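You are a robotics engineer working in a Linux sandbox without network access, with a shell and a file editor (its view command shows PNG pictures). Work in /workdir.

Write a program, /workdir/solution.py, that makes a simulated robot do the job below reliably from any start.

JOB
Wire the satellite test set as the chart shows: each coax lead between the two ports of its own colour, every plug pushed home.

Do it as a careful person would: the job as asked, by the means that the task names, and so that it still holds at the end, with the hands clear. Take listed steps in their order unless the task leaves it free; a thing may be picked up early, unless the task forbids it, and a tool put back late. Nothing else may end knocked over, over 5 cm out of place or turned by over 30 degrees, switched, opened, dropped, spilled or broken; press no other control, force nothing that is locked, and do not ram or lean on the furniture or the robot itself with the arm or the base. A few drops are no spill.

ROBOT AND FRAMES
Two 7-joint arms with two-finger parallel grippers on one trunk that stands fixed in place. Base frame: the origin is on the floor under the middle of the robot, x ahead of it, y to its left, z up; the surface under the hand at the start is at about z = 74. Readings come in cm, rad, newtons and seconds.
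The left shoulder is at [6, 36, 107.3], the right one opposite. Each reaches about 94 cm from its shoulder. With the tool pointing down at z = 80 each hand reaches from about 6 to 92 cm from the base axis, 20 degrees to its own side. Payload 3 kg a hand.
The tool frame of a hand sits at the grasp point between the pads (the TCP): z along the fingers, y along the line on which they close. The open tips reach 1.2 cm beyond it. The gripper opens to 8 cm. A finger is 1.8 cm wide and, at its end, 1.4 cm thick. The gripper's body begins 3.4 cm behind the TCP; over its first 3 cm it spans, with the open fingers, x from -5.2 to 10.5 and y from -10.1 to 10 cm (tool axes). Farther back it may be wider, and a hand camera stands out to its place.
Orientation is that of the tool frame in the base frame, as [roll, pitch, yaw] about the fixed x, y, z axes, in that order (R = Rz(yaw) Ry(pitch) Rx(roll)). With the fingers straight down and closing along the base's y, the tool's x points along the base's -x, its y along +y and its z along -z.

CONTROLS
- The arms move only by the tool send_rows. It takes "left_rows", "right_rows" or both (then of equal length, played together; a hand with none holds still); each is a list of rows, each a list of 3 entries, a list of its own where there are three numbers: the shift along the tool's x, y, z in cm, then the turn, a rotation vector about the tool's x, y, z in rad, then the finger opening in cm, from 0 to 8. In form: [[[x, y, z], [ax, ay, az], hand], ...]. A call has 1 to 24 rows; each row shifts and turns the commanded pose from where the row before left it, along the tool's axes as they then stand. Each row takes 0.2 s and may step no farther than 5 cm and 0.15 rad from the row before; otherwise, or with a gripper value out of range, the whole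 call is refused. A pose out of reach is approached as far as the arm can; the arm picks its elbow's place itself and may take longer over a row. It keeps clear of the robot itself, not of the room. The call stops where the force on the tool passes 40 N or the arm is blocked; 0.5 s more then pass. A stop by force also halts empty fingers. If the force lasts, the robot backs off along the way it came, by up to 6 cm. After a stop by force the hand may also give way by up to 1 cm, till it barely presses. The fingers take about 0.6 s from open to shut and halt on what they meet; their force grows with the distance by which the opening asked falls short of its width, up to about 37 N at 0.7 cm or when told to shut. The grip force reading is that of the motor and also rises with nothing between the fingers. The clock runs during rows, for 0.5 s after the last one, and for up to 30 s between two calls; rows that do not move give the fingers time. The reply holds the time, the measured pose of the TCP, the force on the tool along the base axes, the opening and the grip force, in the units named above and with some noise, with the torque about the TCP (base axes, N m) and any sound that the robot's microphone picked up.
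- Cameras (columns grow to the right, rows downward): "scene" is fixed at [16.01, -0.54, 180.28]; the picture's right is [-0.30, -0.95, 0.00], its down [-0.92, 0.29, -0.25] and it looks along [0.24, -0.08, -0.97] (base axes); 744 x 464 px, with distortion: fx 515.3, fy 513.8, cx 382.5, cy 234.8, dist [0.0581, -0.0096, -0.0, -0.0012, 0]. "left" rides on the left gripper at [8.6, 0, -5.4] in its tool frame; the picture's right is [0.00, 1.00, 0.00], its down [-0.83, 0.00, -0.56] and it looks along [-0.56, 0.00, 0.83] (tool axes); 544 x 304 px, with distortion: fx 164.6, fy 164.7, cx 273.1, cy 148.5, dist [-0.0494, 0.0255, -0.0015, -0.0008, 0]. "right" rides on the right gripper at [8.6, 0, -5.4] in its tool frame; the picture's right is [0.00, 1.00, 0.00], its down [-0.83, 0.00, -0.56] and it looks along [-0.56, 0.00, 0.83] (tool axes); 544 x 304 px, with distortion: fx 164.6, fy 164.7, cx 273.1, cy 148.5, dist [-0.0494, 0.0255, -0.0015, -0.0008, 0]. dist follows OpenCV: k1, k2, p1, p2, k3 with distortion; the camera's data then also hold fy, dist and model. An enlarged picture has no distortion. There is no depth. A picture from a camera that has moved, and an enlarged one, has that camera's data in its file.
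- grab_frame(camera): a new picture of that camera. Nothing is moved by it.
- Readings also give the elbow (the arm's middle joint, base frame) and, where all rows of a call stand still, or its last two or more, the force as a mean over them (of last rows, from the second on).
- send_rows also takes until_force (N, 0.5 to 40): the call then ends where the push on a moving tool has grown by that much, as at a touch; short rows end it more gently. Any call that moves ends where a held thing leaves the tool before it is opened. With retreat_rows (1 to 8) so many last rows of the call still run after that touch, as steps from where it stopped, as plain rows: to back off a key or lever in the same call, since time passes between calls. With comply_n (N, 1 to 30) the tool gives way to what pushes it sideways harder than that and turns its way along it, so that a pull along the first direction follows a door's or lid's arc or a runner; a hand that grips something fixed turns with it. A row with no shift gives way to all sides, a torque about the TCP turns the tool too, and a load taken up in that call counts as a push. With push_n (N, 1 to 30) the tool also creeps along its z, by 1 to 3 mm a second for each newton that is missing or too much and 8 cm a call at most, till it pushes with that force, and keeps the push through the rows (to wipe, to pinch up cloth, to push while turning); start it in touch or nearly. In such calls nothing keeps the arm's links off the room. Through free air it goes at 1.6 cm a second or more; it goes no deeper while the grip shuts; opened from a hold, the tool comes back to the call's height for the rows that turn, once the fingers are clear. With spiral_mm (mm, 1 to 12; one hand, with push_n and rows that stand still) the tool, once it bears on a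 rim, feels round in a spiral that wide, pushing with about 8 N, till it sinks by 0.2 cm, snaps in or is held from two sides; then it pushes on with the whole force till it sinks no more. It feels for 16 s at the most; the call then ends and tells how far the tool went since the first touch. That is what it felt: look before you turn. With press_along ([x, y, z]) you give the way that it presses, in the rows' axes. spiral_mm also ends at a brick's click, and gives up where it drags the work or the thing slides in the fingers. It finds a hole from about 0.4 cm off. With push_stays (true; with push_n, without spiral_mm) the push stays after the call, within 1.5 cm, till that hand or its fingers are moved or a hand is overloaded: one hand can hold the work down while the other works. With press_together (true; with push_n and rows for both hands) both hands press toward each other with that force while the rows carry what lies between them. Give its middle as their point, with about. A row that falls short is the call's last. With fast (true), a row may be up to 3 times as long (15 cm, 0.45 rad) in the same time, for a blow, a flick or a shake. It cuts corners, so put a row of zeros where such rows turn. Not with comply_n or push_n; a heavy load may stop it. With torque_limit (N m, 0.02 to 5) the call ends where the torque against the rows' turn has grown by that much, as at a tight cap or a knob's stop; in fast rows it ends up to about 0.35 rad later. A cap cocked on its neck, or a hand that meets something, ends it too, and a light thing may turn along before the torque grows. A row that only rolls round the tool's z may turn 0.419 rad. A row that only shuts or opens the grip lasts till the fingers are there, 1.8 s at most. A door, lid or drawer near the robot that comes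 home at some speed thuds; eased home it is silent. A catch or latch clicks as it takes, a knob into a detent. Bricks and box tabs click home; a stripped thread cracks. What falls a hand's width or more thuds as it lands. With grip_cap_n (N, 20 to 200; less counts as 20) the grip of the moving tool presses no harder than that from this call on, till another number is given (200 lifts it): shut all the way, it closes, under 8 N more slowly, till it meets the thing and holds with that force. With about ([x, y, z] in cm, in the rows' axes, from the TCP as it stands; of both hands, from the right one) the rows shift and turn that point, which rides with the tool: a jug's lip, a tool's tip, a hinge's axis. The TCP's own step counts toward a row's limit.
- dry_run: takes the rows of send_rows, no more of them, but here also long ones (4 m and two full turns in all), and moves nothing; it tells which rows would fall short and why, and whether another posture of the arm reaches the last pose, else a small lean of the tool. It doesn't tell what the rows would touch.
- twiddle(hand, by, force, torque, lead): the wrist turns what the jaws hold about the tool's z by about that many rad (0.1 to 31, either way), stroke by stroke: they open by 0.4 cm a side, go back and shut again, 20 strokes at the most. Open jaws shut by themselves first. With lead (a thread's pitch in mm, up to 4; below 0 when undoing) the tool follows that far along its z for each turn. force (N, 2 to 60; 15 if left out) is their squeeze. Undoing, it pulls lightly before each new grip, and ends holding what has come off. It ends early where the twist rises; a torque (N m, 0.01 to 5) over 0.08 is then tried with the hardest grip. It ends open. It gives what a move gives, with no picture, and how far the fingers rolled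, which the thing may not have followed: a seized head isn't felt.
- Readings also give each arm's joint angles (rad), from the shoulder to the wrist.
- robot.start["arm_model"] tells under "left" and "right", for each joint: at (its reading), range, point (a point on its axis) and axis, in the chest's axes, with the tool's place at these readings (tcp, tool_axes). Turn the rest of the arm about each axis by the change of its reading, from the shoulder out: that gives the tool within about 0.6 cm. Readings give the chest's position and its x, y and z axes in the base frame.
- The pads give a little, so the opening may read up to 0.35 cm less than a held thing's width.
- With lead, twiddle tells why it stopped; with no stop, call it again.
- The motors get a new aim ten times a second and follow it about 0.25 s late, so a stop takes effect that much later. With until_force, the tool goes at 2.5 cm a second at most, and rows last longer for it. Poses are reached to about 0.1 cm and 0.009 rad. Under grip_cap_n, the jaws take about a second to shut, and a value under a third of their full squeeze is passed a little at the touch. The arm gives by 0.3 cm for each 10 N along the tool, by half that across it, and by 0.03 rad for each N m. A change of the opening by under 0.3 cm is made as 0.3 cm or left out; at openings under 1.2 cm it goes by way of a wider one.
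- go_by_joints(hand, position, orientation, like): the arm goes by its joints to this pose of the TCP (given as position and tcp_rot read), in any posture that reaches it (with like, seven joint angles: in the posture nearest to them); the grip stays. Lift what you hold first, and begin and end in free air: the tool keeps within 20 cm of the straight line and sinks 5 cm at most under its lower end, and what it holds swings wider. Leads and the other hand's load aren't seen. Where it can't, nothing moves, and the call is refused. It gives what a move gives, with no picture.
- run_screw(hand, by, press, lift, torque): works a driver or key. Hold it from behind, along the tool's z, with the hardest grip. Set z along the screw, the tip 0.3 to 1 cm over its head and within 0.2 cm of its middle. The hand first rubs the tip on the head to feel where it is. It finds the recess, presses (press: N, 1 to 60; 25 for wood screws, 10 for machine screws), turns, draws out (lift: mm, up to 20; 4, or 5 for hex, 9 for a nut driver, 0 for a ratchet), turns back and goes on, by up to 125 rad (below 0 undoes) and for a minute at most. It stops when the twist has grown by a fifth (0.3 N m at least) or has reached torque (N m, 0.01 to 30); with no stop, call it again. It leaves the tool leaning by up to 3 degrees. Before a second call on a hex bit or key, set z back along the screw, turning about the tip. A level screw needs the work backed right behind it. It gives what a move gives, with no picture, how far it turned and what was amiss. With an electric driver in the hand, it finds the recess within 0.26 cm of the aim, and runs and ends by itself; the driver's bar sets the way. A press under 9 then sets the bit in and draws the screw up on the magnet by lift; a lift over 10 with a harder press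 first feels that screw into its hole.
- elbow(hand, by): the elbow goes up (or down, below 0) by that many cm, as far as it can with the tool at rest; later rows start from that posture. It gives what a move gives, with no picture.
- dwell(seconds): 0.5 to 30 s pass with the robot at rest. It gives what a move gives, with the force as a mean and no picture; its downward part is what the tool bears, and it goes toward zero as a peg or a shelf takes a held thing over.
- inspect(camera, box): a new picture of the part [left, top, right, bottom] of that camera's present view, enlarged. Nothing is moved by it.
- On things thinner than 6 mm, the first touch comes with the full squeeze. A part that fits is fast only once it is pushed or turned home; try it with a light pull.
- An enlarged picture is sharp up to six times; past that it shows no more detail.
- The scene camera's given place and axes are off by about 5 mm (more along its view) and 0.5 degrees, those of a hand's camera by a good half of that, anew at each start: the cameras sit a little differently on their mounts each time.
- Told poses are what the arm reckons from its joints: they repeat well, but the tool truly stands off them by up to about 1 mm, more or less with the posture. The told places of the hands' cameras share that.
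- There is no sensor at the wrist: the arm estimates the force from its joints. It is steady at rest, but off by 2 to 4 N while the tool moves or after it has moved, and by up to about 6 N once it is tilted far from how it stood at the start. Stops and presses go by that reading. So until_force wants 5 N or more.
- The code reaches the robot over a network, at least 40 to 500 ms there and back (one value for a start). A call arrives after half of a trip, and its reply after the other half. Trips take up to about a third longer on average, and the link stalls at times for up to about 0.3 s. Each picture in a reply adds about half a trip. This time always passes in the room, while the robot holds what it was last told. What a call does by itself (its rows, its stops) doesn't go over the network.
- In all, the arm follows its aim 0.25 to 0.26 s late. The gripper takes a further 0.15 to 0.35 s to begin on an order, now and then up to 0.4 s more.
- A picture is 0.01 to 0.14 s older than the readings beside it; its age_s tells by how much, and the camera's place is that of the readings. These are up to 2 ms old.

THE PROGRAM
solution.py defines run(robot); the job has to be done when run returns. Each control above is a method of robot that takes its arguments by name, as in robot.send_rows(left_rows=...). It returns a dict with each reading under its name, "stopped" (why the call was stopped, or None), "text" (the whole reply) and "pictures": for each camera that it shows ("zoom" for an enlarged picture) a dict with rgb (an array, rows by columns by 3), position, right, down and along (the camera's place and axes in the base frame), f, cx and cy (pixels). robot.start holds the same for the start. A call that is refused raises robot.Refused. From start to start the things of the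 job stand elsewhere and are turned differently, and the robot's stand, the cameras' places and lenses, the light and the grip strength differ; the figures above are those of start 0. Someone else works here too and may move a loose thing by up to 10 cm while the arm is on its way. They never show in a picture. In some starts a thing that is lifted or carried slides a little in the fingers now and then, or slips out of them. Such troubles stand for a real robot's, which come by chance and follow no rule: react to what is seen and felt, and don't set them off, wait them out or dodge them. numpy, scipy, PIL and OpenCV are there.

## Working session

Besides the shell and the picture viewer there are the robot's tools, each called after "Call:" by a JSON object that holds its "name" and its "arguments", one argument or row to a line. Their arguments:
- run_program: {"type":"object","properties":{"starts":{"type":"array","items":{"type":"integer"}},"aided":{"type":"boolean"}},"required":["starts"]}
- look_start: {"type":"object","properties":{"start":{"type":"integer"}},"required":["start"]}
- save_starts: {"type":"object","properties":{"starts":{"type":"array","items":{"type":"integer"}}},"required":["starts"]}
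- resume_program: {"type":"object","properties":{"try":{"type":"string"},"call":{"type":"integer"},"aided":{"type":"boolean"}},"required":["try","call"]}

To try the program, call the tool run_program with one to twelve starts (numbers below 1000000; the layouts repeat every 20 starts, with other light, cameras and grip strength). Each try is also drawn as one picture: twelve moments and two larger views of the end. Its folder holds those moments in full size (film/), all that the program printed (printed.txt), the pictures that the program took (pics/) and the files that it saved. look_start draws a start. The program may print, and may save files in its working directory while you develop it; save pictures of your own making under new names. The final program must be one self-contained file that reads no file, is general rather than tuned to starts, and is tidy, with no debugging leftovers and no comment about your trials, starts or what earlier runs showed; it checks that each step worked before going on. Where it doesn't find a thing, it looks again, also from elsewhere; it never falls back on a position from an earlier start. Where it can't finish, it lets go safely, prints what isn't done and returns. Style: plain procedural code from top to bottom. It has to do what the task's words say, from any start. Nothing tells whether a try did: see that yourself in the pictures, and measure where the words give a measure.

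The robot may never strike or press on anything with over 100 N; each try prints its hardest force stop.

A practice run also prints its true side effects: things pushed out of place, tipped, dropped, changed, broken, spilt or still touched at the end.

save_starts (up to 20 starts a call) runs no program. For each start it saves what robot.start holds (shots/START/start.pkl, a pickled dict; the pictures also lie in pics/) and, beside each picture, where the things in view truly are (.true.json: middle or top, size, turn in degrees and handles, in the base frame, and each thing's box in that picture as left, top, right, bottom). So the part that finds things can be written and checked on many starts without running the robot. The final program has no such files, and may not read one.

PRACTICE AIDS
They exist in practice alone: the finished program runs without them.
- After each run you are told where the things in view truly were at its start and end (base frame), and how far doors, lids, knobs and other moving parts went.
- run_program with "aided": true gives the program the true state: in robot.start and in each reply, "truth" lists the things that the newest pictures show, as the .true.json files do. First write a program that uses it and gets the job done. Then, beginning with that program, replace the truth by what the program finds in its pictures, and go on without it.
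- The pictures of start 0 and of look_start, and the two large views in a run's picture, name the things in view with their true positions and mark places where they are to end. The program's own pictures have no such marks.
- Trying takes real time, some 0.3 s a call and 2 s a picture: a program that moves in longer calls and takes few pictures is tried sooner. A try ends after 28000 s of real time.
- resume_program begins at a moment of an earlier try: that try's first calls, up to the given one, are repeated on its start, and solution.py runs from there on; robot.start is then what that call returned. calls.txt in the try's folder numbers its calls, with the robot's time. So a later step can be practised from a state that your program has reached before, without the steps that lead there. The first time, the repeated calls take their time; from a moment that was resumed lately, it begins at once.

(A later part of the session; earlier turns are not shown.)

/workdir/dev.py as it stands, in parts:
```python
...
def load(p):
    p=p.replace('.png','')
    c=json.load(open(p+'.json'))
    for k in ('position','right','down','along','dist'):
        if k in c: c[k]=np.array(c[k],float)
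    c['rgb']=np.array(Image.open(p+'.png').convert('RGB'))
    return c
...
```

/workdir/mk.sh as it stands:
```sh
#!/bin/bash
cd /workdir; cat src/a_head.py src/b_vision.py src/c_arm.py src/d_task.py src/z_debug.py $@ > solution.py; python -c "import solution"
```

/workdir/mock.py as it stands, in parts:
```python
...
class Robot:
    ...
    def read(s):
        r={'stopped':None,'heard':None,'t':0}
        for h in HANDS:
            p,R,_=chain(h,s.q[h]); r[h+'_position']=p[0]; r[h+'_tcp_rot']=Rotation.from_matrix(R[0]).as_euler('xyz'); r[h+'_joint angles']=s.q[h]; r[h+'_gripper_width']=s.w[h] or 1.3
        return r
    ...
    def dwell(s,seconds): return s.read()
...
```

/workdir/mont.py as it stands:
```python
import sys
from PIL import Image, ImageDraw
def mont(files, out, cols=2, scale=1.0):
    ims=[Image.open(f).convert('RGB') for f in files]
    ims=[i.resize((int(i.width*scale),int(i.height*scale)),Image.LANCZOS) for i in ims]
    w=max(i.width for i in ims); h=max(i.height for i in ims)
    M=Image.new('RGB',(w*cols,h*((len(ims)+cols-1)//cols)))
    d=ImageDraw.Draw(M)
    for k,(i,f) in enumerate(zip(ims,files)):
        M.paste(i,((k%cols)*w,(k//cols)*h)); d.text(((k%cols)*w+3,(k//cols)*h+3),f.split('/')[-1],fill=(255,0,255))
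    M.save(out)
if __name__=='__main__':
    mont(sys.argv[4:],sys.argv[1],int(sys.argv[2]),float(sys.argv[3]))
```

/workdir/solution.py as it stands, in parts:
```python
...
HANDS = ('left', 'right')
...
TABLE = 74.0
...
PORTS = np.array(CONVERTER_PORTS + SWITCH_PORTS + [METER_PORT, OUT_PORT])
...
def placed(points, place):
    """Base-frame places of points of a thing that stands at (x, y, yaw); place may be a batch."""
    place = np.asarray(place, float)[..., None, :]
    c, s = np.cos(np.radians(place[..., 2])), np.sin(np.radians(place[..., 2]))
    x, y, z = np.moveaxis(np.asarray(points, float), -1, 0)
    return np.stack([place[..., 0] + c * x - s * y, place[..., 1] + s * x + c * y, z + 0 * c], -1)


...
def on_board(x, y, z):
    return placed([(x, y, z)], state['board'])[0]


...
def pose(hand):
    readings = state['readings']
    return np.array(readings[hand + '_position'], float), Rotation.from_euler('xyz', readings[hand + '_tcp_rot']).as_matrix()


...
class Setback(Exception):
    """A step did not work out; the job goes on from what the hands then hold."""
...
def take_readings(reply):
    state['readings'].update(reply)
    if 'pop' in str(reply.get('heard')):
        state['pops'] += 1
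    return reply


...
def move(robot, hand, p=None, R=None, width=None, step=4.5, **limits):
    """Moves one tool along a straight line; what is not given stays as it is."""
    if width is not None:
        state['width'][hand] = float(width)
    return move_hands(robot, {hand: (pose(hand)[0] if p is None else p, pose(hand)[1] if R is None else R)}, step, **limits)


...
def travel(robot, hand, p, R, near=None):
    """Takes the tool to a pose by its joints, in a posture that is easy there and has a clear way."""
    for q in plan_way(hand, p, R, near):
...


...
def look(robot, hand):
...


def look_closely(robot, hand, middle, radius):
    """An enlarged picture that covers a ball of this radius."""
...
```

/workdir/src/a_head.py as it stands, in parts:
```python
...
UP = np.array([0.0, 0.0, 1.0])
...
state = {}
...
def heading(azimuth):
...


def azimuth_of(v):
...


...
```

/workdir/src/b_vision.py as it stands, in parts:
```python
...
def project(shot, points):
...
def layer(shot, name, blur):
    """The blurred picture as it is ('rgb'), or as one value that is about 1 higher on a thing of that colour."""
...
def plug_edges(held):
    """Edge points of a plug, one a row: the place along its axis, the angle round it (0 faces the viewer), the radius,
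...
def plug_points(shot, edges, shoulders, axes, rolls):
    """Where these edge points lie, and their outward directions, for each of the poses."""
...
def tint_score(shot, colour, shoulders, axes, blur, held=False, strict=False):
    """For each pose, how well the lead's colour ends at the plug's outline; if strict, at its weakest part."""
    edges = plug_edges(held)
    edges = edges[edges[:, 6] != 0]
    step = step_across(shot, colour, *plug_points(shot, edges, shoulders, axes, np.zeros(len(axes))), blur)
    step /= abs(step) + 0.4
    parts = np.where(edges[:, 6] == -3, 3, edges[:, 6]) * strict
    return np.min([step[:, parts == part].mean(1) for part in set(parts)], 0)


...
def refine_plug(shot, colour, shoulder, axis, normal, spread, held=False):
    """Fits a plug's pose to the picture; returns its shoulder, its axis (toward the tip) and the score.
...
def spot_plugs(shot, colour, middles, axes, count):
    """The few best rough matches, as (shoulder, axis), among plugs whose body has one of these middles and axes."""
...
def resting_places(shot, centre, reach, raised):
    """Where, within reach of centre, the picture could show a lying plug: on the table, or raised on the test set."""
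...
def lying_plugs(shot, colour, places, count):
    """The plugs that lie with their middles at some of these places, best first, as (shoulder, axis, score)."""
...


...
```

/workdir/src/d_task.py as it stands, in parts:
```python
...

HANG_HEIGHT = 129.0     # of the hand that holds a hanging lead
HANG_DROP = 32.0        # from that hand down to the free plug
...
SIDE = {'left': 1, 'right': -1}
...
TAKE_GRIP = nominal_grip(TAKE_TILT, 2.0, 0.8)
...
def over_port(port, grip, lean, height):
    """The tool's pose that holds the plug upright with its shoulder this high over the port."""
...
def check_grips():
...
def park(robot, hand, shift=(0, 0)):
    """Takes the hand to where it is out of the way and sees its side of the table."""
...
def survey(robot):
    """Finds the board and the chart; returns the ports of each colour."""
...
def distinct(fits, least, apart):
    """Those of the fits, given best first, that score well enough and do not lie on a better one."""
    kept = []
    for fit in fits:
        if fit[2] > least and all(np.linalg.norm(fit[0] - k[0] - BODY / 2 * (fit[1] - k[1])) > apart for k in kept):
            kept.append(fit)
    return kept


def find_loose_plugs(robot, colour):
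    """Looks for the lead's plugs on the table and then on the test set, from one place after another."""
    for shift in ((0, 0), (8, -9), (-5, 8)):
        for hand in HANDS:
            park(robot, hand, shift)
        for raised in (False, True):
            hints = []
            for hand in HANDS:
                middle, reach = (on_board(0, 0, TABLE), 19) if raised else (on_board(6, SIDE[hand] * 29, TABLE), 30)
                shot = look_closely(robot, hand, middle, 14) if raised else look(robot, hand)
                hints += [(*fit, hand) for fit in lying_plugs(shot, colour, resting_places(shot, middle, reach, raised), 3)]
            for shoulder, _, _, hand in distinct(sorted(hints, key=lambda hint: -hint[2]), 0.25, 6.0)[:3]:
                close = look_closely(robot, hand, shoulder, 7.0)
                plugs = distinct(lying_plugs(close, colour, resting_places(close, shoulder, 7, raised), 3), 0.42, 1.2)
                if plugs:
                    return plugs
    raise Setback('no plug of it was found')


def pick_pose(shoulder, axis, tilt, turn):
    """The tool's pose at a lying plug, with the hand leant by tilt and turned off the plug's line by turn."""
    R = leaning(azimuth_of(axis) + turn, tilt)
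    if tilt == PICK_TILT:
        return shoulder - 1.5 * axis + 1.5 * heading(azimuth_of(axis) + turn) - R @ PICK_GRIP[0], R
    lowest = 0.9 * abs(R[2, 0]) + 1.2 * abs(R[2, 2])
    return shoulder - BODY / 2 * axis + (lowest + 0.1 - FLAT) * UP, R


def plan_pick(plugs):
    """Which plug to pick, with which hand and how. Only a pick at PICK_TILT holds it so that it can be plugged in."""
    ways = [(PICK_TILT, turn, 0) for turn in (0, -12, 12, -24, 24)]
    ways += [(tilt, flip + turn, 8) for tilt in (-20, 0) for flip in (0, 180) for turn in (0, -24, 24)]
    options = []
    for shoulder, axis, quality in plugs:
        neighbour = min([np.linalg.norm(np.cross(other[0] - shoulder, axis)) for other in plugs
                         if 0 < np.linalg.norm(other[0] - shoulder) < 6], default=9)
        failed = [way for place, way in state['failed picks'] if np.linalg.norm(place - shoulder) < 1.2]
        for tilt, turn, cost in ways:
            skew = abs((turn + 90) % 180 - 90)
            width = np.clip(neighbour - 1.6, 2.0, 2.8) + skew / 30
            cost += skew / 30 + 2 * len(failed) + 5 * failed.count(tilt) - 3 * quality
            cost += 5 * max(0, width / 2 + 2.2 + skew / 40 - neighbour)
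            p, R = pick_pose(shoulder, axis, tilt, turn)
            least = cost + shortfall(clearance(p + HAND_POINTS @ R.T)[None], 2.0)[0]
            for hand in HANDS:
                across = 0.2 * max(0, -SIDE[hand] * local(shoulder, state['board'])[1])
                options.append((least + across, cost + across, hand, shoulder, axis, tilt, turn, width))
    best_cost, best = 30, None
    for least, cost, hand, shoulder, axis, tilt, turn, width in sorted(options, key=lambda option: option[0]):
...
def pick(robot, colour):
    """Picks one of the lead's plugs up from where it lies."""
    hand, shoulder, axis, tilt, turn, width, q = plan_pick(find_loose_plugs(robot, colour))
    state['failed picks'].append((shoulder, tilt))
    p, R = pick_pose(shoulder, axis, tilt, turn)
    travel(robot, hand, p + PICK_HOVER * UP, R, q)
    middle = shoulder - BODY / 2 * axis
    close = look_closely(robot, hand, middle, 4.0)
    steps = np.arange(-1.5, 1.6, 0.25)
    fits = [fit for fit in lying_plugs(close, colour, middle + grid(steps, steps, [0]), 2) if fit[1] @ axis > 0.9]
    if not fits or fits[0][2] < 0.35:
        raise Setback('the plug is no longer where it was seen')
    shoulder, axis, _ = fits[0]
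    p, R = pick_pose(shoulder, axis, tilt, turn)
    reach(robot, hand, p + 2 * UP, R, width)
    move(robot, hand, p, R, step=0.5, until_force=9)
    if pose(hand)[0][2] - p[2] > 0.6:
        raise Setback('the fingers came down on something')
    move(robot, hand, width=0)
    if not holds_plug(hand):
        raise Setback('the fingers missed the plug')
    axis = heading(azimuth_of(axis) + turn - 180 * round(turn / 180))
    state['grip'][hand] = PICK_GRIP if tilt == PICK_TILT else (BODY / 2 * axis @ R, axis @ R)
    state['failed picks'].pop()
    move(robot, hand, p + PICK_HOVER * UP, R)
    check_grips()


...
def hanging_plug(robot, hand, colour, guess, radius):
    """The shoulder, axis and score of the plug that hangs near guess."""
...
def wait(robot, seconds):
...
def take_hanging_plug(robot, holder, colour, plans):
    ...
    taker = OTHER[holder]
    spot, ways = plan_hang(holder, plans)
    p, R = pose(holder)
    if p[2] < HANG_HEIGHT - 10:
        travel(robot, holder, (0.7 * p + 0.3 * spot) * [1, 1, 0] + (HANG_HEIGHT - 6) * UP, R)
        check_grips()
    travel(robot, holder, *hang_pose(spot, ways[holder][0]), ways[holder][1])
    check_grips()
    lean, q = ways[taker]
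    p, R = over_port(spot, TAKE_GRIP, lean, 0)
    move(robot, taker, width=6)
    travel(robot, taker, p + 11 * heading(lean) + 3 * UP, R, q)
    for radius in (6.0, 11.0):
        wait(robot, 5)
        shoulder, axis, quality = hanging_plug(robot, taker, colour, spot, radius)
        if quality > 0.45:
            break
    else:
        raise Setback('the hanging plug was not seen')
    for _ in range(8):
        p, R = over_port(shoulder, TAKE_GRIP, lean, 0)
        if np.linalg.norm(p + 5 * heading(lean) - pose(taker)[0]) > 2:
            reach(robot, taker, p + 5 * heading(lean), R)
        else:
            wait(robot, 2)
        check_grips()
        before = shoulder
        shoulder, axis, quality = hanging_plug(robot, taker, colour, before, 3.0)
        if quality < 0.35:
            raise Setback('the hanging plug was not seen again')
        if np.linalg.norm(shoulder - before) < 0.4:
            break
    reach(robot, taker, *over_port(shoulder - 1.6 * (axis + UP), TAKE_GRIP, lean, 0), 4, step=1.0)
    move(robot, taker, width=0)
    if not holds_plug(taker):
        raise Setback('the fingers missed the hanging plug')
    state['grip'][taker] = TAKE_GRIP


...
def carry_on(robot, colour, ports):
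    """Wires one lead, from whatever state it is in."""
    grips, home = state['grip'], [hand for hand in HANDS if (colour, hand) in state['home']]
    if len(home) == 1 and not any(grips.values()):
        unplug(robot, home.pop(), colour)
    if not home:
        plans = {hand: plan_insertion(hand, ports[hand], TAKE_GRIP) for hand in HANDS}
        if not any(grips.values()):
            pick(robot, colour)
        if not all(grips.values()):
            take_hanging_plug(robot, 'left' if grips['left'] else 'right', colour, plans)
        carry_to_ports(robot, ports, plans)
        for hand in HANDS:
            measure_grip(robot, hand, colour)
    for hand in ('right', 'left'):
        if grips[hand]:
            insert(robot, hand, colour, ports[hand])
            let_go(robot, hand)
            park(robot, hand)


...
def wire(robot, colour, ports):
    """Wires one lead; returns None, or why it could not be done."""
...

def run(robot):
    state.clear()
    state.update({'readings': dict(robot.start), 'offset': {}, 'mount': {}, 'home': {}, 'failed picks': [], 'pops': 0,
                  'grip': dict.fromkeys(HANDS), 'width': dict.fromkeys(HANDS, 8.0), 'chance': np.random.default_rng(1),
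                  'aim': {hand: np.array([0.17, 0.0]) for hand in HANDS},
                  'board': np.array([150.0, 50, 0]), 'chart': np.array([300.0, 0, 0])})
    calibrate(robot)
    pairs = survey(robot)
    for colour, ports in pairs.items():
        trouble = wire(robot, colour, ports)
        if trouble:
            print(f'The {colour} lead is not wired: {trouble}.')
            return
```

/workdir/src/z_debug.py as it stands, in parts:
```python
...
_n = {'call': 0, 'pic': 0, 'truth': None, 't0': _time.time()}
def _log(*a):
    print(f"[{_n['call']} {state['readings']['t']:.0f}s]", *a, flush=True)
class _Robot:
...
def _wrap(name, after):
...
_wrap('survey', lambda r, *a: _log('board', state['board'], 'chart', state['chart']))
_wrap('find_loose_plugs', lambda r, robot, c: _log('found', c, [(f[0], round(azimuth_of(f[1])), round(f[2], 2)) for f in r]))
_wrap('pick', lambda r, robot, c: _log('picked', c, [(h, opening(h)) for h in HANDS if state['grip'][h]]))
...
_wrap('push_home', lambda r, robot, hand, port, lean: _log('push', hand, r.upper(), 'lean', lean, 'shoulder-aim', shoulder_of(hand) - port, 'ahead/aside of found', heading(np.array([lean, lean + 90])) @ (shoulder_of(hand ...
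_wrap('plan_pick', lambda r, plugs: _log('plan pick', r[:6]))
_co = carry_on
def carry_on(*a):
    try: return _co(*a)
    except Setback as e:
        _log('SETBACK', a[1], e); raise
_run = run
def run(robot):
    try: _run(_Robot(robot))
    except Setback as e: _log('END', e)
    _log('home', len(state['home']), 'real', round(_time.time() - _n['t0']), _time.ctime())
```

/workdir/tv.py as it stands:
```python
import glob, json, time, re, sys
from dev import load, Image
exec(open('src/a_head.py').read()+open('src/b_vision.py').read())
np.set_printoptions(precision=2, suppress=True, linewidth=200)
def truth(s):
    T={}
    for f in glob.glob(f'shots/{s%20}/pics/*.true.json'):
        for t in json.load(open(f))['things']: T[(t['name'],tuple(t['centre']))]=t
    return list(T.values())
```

View /workdir/v/a.png

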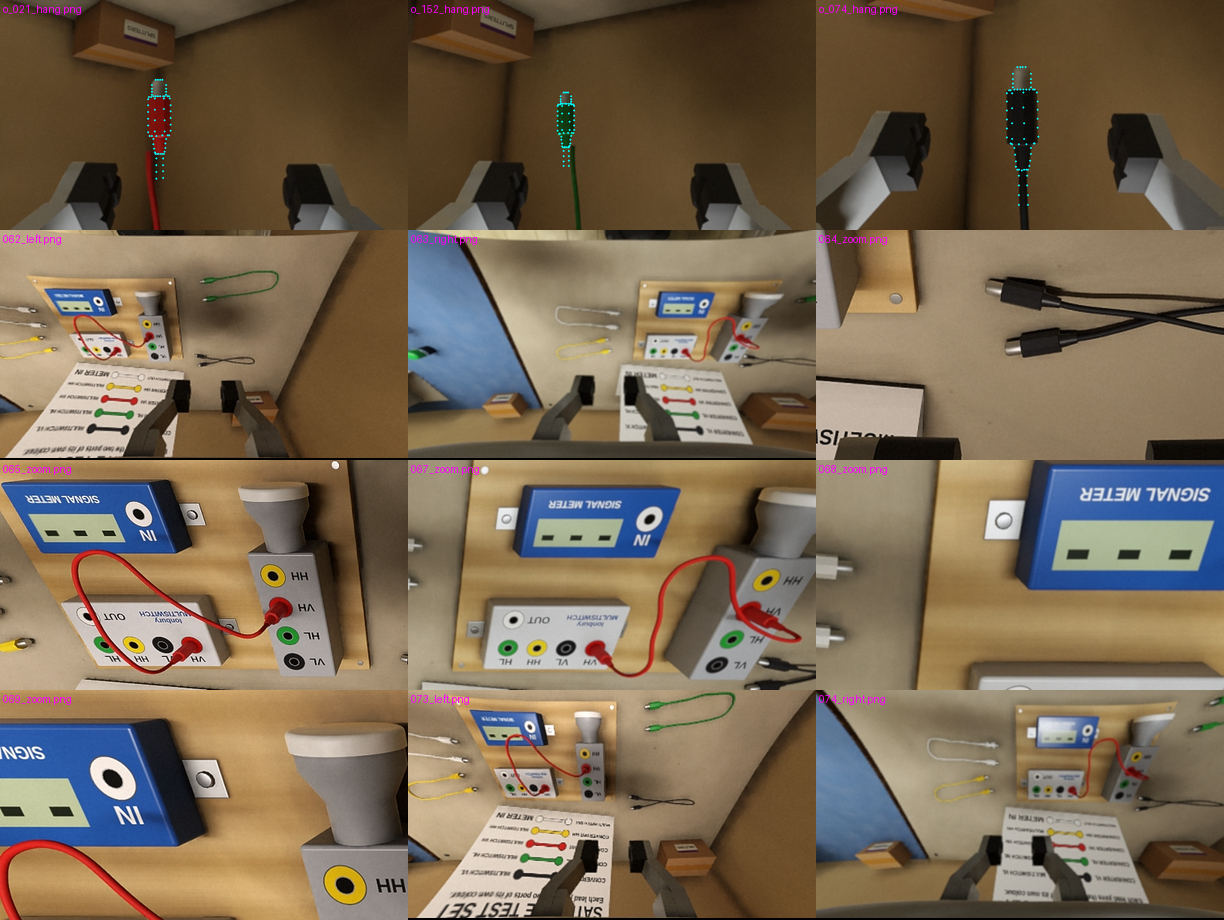

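```bash
cd /workdir && export OMP_NUM_THREADS=1 OPENBLAS_NUM_THREADS=1 && cat > t18.py <<'E'
exec(open('tv.py').read())
state.update(home={},board=np.array([46.79,10.24,-0.43]),chart=np.array([65.44,7.34,-4.63]))
ims=[]
for f in ('064_zoom','076_zoom'):
    shot=load('runs/017_start22/pics/'+f); 
    d=shot['along']; ctr=np.array([61,37,74.])
    pl=resting_places(shot,ctr,7,False)
    sp=spot_plugs(shot,'black',pl,heading(np.arange(0,360,12.0)),4)
    im=shot['rgb'].copy()
    for p,a in sp:
        r=refine_plug(shot,'black',p,a,UP,[0.2,0.12,0,6,0]); 
        print(p,azimuth_of(a),'->',r[0],azimuth_of(r[1]),r[2],[tint_score(shot,'black',r[0][None],r[1][None],0.9,False,s) for s in (False,True)])
        for u in project(shot,plug_points(shot,plug_edges(False),r[0][None],r[1][None],np.zeros(1))[0][0]): cv2.circle(im,tuple(int(v) for v in u.round()),1,(0,255,255),-1)
    L=layer(shot,'black',0.9); L=np.clip((L-L.min())/np.ptp(L)*255,0,255).astype(np.uint8)
    ims.append(np.hstack([im,np.dstack([L]*3)]))
Image.fromarray(np.vstack(ims)).save('v/a.png')
E
python t18.py
```

```text
[63.5  35.72 74.69] -72.00000000000001 -> [63.12 35.61 74.69] -82.05782488116505 0.1331244955500177 [array([0.43], dtype=float32), array([-0.18], dtype=float32)]
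[58.75 34.42 74.69] -96.0 -> [58.67 34.47 74.69] -95.60516629307884 0.34999453015888915 [array([0.48], dtype=float32), array([0.2], dtype=float32)]
[61.25 40.67 74.69] -84.00000000000003 -> [61.21 40.7  74.69] -86.7172359501969 0.24726330592653162 [array([0.32], dtype=float32), array([0.12], dtype=float32)]
[63.25 36.97 74.69] -72.00000000000001 -> [63.38 36.67 74.69] -70.91004674788424 0.1907211281319358 [array([0.33], dtype=float32), array([0.04], dtype=float32)]
[63.   35.67 74.69] -84.00000000000003 -> [63.17 35.72 74.69] -81.05297829651676 0.416934859292807 [array([0.57], dtype=float32), array([0.29], dtype=float32)]
[58.5  34.72 74.69] -108.00000000000001 -> [58.8  34.56 74.69] -103.1536950505093 0.2956766090116737 [array([0.46], dtype=float32), array([0.17], dtype=float32)]
[61.   41.92 74.69] -84.00000000000003 -> [60.9  42.21 74.69] -86.30485577520236 0.25983724476655934 [array([0.41], dtype=float32), array([0.12], dtype=float32)]
[63.25 36.97 74.69] -72.00000000000001 -> [63.1  36.85 74.69] -78.01360871902223 0.17944744152264017 [array([0.35], dtype=float32), array([0.03], dtype=float32)]
```

View /workdir/v/a.png

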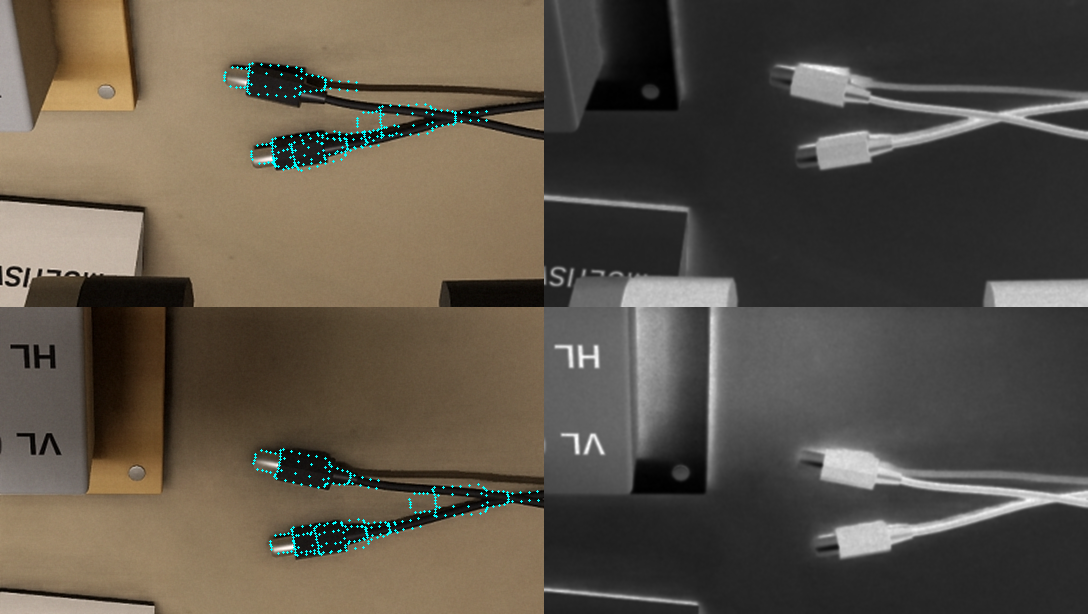

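```bash
cd /workdir && export OMP_NUM_THREADS=1 OPENBLAS_NUM_THREADS=1 && python - <<'E'
b=open('src/b_vision.py').read()
b=b.replace("""    step /= abs(step) + 0.4
""","""    step = (abs(step) if held and colour == 'white' else step) / (abs(step) + 0.4)
""").replace("""if strict, at its weakest part.\"\"\"""","""if strict, at its weakest part.
    A white plug in the shade of the hand may be darker than what is behind it.\"\"\"""")
open('src/b_vision.py','w').write(b)
d=open('src/d_task.py').read()
i=d.index('def find_loose_plugs'); j=d.index('def pick_pose')
d=d[:i]+'''def failed_picks(shoulder):
    """The tilts with which picking a plug at this place has failed."""
    return [tilt for place, tilt in state['failed picks'] if np.linalg.norm(place - shoulder) < 1.2]


def plug_sightings(robot, colour, raised):
    """Looks closely at the likeliest spots on the table or the test set; yields the plugs seen at each, best first."""
    hints = []
    for hand in HANDS:
        middle, reach = (on_board(0, 0, TABLE), 19) if raised else (on_board(6, SIDE[hand] * 29, TABLE), 30)
        shot = look_closely(robot, hand, middle, 14) if raised else look(robot, hand)
        hints += [(*fit, hand) for fit in lying_plugs(shot, colour, resting_places(shot, middle, reach, raised), 3)]
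    for shoulder, _, _, hand in distinct(hints, 0.2, 6.0)[:3]:
        close = look_closely(robot, hand, shoulder, 7.0)
        fits = lying_plugs(close, colour, resting_places(close, shoulder, 7, raised), 4)
        yield distinct([(p, axis, quality - 0.06 * len(failed_picks(p))) for p, axis, quality in fits], 0.27, 1.5)


def find_loose_plugs(robot, colour):
    """Looks for the lead's plugs from one place after another, till one is certain or at least likely."""
    likely = []
    for shift in ((0, 0), (8, -9), (-5, 8)):
        for hand in HANDS:
            park(robot, hand, shift)
        for raised in (False, True):
            for plugs in plug_sightings(robot, colour, raised):
                if plugs and plugs[0][2] > 0.4:
                    return plugs
                likely += plugs
        if distinct(likely, 0.33, 1.5):
            break
    if not likely:
        raise Setback('no plug of it was found')
    return distinct(likely, 0, 1.5)


'''+d[j:]
d=d.replace('''    """Those of the fits, given best first, that score well enough and do not lie on a better one."""
    kept = []
    for fit in fits:''','''    """Those of the fits that score well enough and do not lie on a better one, best first."""
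    kept = []
    for fit in sorted(fits, key=lambda fit: -fit[2]):''')
d=d.replace("        failed = [way for place, way in state['failed picks'] if np.linalg.norm(place - shoulder) < 1.2]\n","")
d=d.replace("cost += skew / 30 + 2 * len(failed) + 5 * failed.count(tilt) - 3 * quality","cost += skew / 30 + 5 * failed_picks(shoulder).count(tilt) + 25 * max(0, 0.55 - quality)")
d=d.replace("if not fits or fits[0][2] < 0.35:","if not fits or fits[0][2] < 0.25:")
i=d.index("    lean, q = ways[taker]"); j=d.index("    reach(robot, taker, *over_port(shoulder - 1.6")
d=d[:i]+'''    lean, q = ways[taker]
    move(robot, taker, width=6)
    for radius, turn, below in ((6, 0, 3), (8, 0, 3), (11, 15, 5), (11, -15, -4)):
        p, R = over_port(spot, TAKE_GRIP, lean + turn, -below)
        if np.linalg.norm(p + 11 * heading(lean + turn) - pose(taker)[0]) > 1:
            travel(robot, taker, p + 11 * heading(lean + turn), R, q)
        wait(robot, 6)
        shoulder, axis, quality = hanging_plug(robot, taker, colour, spot, radius)
        if quality > 0.42:
            break
    else:
        raise Setback('the hanging plug was not seen')
    lean += turn
    for _ in range(8):
        p, R = over_port(shoulder, TAKE_GRIP, lean, -0.8 * below)
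        if np.linalg.norm(p + 5 * heading(lean) - pose(taker)[0]) > 2:
            reach(robot, taker, p + 5 * heading(lean), R)
            check_grips()
        else:
            wait(robot, 2)
        seen, axis, quality = hanging_plug(robot, taker, colour, shoulder, 3.0)
        if quality > 0.3:
            moved, shoulder = np.linalg.norm(seen - shoulder), seen
            if moved < 0.4:
                break
    else:
        raise Setback('the hanging plug did not come to rest')
'''+d[j:]
d=d.replace("HANG_HEIGHT = 129.0 ","HANG_HEIGHT = 131.0 ")
open('src/d_task.py','w').write(d)
z=open('src/z_debug.py').read()
i=z.index('_co = carry_on')
z=z[:i]+'''_co = carry_on
def _dump():
    st = {k: v for k, v in state.items() if k != 'readings'}
    _pickle.dump((st, _n['pairs']), open(f"s_{_n['call']:03d}.pkl", 'wb'))
_wrap('pair_ports', lambda r, *a: _n.update(pairs=r))
class _Fatal(Exception): pass
_seen = []
def carry_on(*a):
    _dump()
    try: return _co(*a)
    except Setback as e:
        _log('SETBACK', a[1], e); _seen.append((a[1], str(e)[:25]))
        if _seen.count(_seen[-1]) >= 3: raise _Fatal(e)
        raise
_rg = regroup
def regroup(*a):
    try: return _rg(*a)
    except Setback as e:
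        _log('REGROUP SETBACK', e); raise
_run = run
def run(robot):
    try: _run(_Robot(robot))
    except (Setback, _Fatal) as e: _log('END', e)
    _log('home', len(state['home']), 'pops', state['pops'], 'real', round(_time.time() - _n['t0']), _time.ctime())
'''
z=z.replace("(f[0], round(azimuth_of(f[1])), round(f[2], 2))","(f[0].round(1).tolist(), round(azimuth_of(f[1])), round(float(f[2]), 2))").replace("_log('plan pick', r[:6])","_log('plan pick', r[0], r[1], r[3], r[4], round(float(r[5]), 1))")
open('src/z_debug.py','w').write(z)
E
cat > res.sh <<'E'
#!/bin/bash
# res.sh RUN CALL [extra]: builds a solution that resumes from the saved state
cd /workdir
cat > /tmp/z_res.py <<F

def _run(robot):
    st, pairs = _pickle.load(open('/workdir/runs/$1/s_$(printf %03d $2).pkl', 'rb'))
    state.clear(); state.update(st); state['readings'] = dict(robot.start); _n['call'] = $2; _n['pairs'] = pairs
    take_readings(robot.dwell(seconds=0.5))
    work(robot, pairs)
F
./mk.sh /tmp/z_res.py $3
E
chmod +x res.sh; python - <<'E'
d=open('/workdir/src/d_task.py').read()
i=d.index('def run(robot)')
d=d[:i]+'''def work(robot, pairs):
    for colour, ports in pairs.items():
        trouble = wire(robot, colour, ports)
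        if trouble:
            print(f'The {colour} lead is not wired: {trouble}.')
            return


'''+d[i:d.index("    pairs = survey(robot)")]+"    work(robot, survey(robot))\n"
d=d.replace("    if not home:\n        plans","    if not home:\n        plans")
open('/workdir/src/d_task.py','w').write(d)
E
./mk.sh && python - <<'E'
import pickle, glob
from solution import *
from dev import load
D='runs/017_start22/'
state.update({'offset':{'left':np.array([-0.42,-0.02,0.51]),'right':np.array([-0.13,0.3,-0.05])},'mount':{},'home':{},'failed picks':[],'pops':0,'grip':dict.fromkeys(HANDS),'width':dict.fromkeys(HANDS,2.4),'chance':np.random.default_rng(1),'aim':{h:np.array([0.2,0.04]) for h in HANDS},'board':np.array([46.79,10.24,-0.43]),'chart':np.array([65.44,7.34,-4.63])})
st=pickle.load(open('shots/2/start.pkl','rb')); state['readings']=st
for h in HANDS:
    shot=load(D+'pics/000_'+h); p,R=pose(h)
    print(h,(shot['position']-p)@R)
    shot['position']=shot['position']+R@state['offset'][h]
    state['mount'][h]=dict(shot,position=(shot['position']-p)@R,**{k:shot[k]@R for k in('right','down','along')})
P=placed(PORTS,state['board'])
pairs={col:{'left':P[i],'right':P[j]} for col,(i,j) in dict(red=(1,4),black=(3,5),yellow=(0,6),green=(2,7),white=(8,9)).items()}
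for c in list(pairs)[:4]:
    for h in HANDS: state['home'][c,h]=pairs[c][h]
del state['readings']
pickle.dump((dict(state),pairs),open(D+'s_181.pkl','wb'))
E
sed -n 176,184p runs/017_start22/calls.txt; ./res.sh 017_start22 181
```

```text
left [21.   -5.39  3.63]
right [ 0.49 -2.56 -8.88]
176 349.8 s send_rows
177 353.2 s send_rows
178 354.5 s send_rows
179 355.9 s send_rows
180 357.4 s send_rows
181 360.6 s go_by_joints
182 361.6 s grab_frame
183 364.9 s grab_frame
184 368.1 s inspect
```

```bash
cd /workdir && cat > /tmp/x.py <<'E'

_w = work
def work(robot, pairs):
    for hand in HANDS:
        shot, (p, R) = look(robot, hand), pose(hand)
        state['mount'][hand] = dict(shot, position=(shot['position'] - p) @ R, **{key: shot[key] @ R for key in ('right', 'down', 'along')})
    _w(robot, pairs)
    for hand in HANDS:
        look_closely(robot, hand, on_board(0, 0, 79), 13)
        for c in pairs:
            if (c, hand) in state['home']: look_closely(robot, hand, state['home'][c, hand] + UP, 3)
E
./res.sh 017_start22 181 /tmp/x.py
```

```text
(no output)
```

Call:
{"name": "resume_program", "arguments": {
  "try": "017_start22",
  "call": 181,
  "aided": true
}}

```text
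start 22: the program ran to its end; ended at 451 s after 55 calls; force stops 0; side effects: none; picture: runs/018_start22/film.png
truly, at the start (base frame, cm): black coax lead middle [57.7, 46.7, 74.5]; black coax plug middle [57.8, 35.5, 74.7], turned 10.0 degrees; black coax plug middle [62.4, 36.6, 74.7], turned 14.0 degrees; green coax lead middle [34.9, 49.2, 74.3]; green coax plug middle [34.2, 38.1, 74.7], turned 8.0 degrees; green coax plug middle [38.9, 38.8, 74.7], turned 9.0 degrees; red coax lead middle [53.2, 45.6, 74.3]; red coax plug middle [45.9, 37.1, 74.7], turned -28.0 degrees; red coax plug middle [50.1, 34.8, 74.7], turned -28.0 degrees; yellow coax lead middle [57.1, -30.2, 74.3]; yellow coax plug middle [52.2, -20.1, 74.7], turned 13.0 degrees; yellow coax plug middle [56.9, -19.0, 74.7], turned 13.0 degrees; white coax lead middle [44.0, -27.1, 74.3]; white coax plug middle [42.5, -16.1, 74.7], turned -5.0 degrees; white coax plug middle [47.3, -16.5, 74.7], turned -5.0 degrees; wiring chart middle [74.7, 6.8, 87.3], turned -96.0 degrees
truly, at the end (base frame, cm): black coax lead middle [52.7, 13.2, 81.1]; black coax plug middle [54.7, 4.3, 79.1], turned -102.0 degrees; black coax plug middle [55.4, 21.3, 81.5], turned -141.0 degrees; green coax lead middle [50.3, 8.2, 86.1]; green coax plug middle [54.7, -2.9, 79.1], turned -11.0 degrees; green coax plug middle [51.8, 21.3, 81.5], turned 128.0 degrees; red coax lead middle [46.9, 12.1, 81.9]; red coax plug middle [54.7, 7.9, 79.1], turned -28.0 degrees; red coax plug middle [48.2, 21.3, 81.5], turned 137.0 degrees; yellow coax lead middle [47.2, 10.1, 81.7]; yellow coax plug middle [44.6, 21.3, 81.5], turned -120.0 degrees; yellow coax plug middle [54.7, 0.7, 79.1], turned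 82.0 degrees; white coax lead middle [47.3, 5.0, 87.6]; white coax plug middle [38.9, 8.5, 79.5], turned -131.0 degrees; white coax plug middle [50.7, -2.9, 79.1], turned 82.0 degrees
[187 362s] found white [([42.6, -14.7, 74.7], 85, 0.64), ([47.4, -15.1, 74.7], 85, 0.62)]
[187 362s] plan pick right [ 47.36 -15.07  74.69] -50.0 0 2.8
[193 379s] picked white [('right', 1.31)]
[199 399s] hang white [ 48.05 -20.39  99.14] off [ 1.48 -0.63  0.14] tilt 1.3 az -154 q 0.53 err [-0.23  0.42 -0.23] true tilt 3 yaw -153.0
[201 404s] hang white [ 48.11 -20.49  99.22] off [ 0.06 -0.1   0.08] tilt 1.4 az -142 q 0.59 err [-0.16  0.33 -0.15] true tilt 3 yaw -153.0
[205 413s] grip left angle 44.0 side -0.9 behind 1.96 beside 1.00 y 0.05 w 1.31 roll -4 q 0.66 tilt 1.6 az -101 err [-0.09  0.05  0.03] true tilt 3 yaw -132.0
[206 413s] grip right angle 40.7 side 0.4 behind 1.95 beside 0.75 y 0.00 w 1.31 roll 1 q 0.61 tilt 4.1 az 59 err [-0.01 -0.03 -0.06] true tilt 4 yaw 77.0
[208 416s] port [50.72 -2.78 77.81] off [ 0.22 -0.05  0.11] q 0.62
[209 416s] grip right angle 40.8 side 0.1 behind 1.95 beside 0.75 y 0.01 w 1.31 roll 2 q 0.52 tilt 0.3 az -81 err [-0.04 -0.03 -0.02] true tilt 0 yaw 82.0
[211 422s] push right HOME lean 240.0 shoulder-aim [ 0.05 -0.01  0.  ] ahead/aside of found [0.19 0.09] F [-1.5, 0.1, 0.9]
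[217 434s] port [38.92  8.5  78.23] off [ 0.14 -0.25  0.13] q 0.59
[218 434s] grip left angle 43.7 side -0.4 behind 1.98 beside 1.01 y 0.08 w 1.31 roll -4 q 0.68 tilt 0.6 az -11 err [-0.08  0.07  0.01] true tilt 1 yaw -132.0
[220 439s] push left HOME lean 120.0 shoulder-aim [ 0.01 -0.07 -0.02] ahead/aside of found [0.13 0.06] F [-1.3, -3.1, 2.7]
[236 447s] home 10 pops 0 real 1060 Fri Dec 25 12:52:10 2026
```

View /workdir/runs/018_start22/film.png

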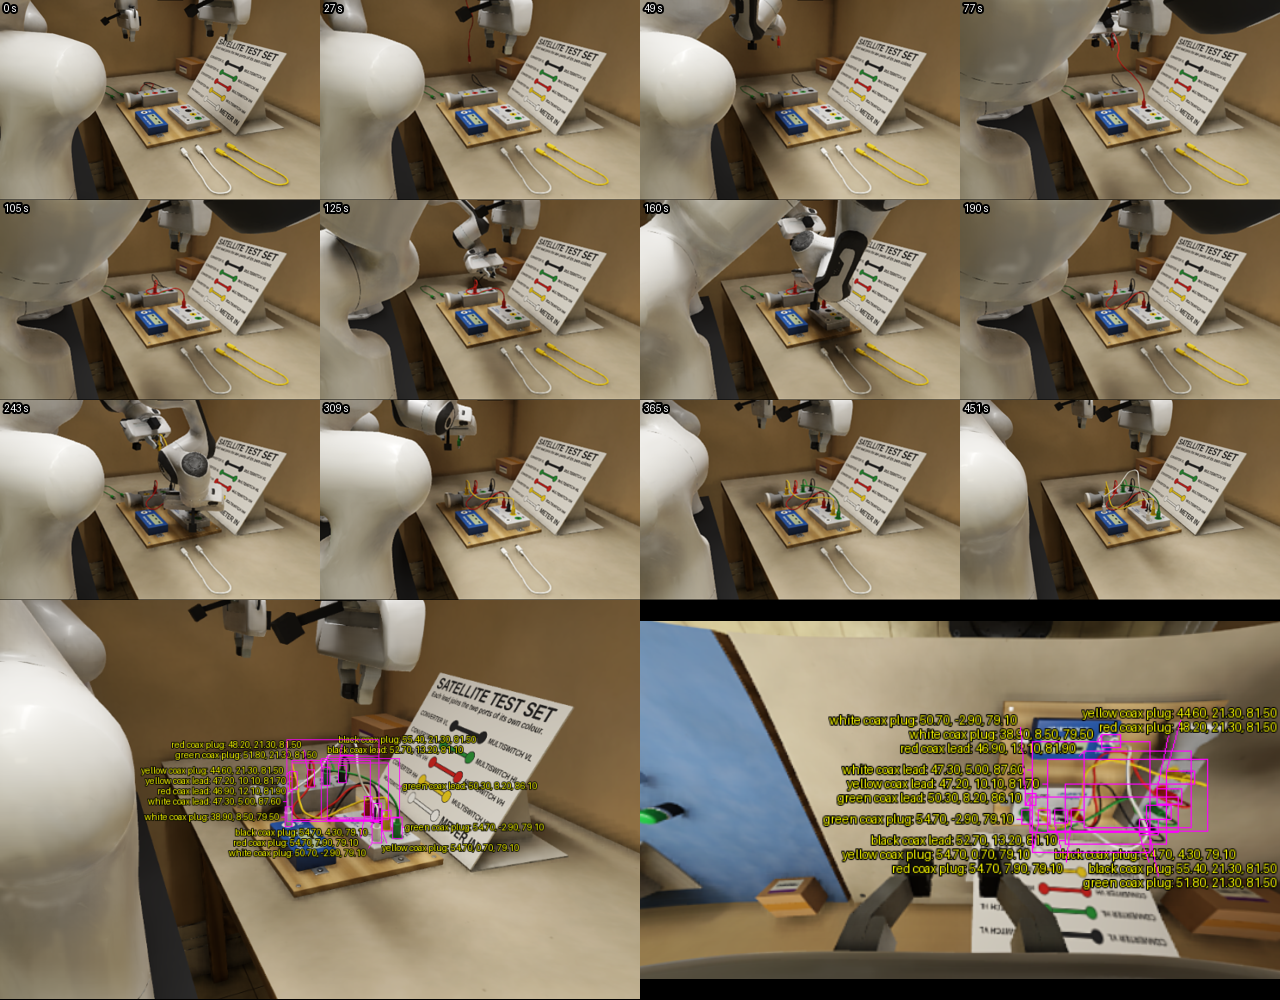

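```bash
cd /workdir && python mont.py v/a.png 4 0.58 $(ls runs/018_start22/pics/*zoom.png | tail -12) runs/018_start22/o_199_hang.png runs/018_start22/o_201_hang.png runs/018_start22/o_209_grip.png runs/018_start22/o_218_grip.png
```

```text
(no output)
```

View /workdir/v/a.png

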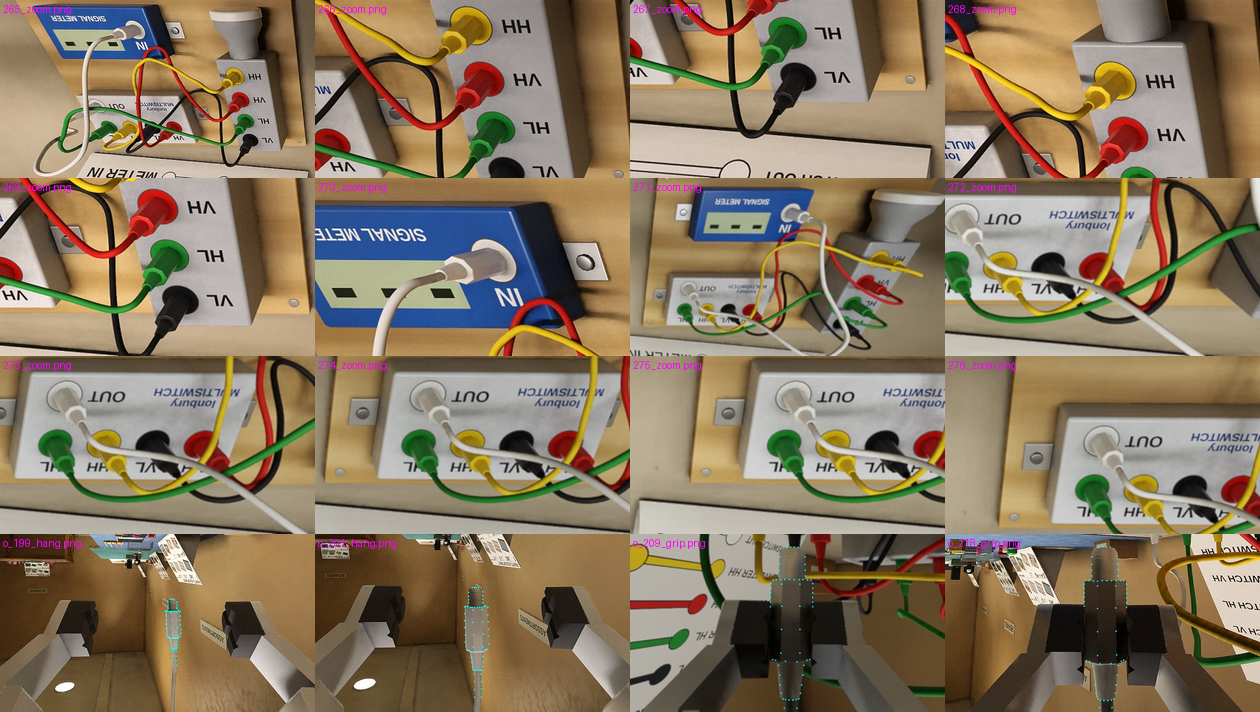

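```bash
cd /workdir && python - <<'E'
z=open('src/z_debug.py').read()
z=z.replace("""    print(f"[{_n['call']} {state['readings']['t']:.0f}s]", *a, flush=True)""","""    head = f"[{_n['call']} {state['readings']['t']:.0f}s]"
    with open('log.txt', 'a') as f: print(head, *a, file=f)
    if a[0] in ('SETBACK', 'REGROUP SETBACK', 'END', 'home', '    WIDTH') or (a[0] == 'push' and a[2] != 'HOME'): print(head, ' '.join(map(str, a))[:110], flush=True)""")
open('src/z_debug.py','w').write(z)
E
./mk.sh
```

```text
(no output)
```

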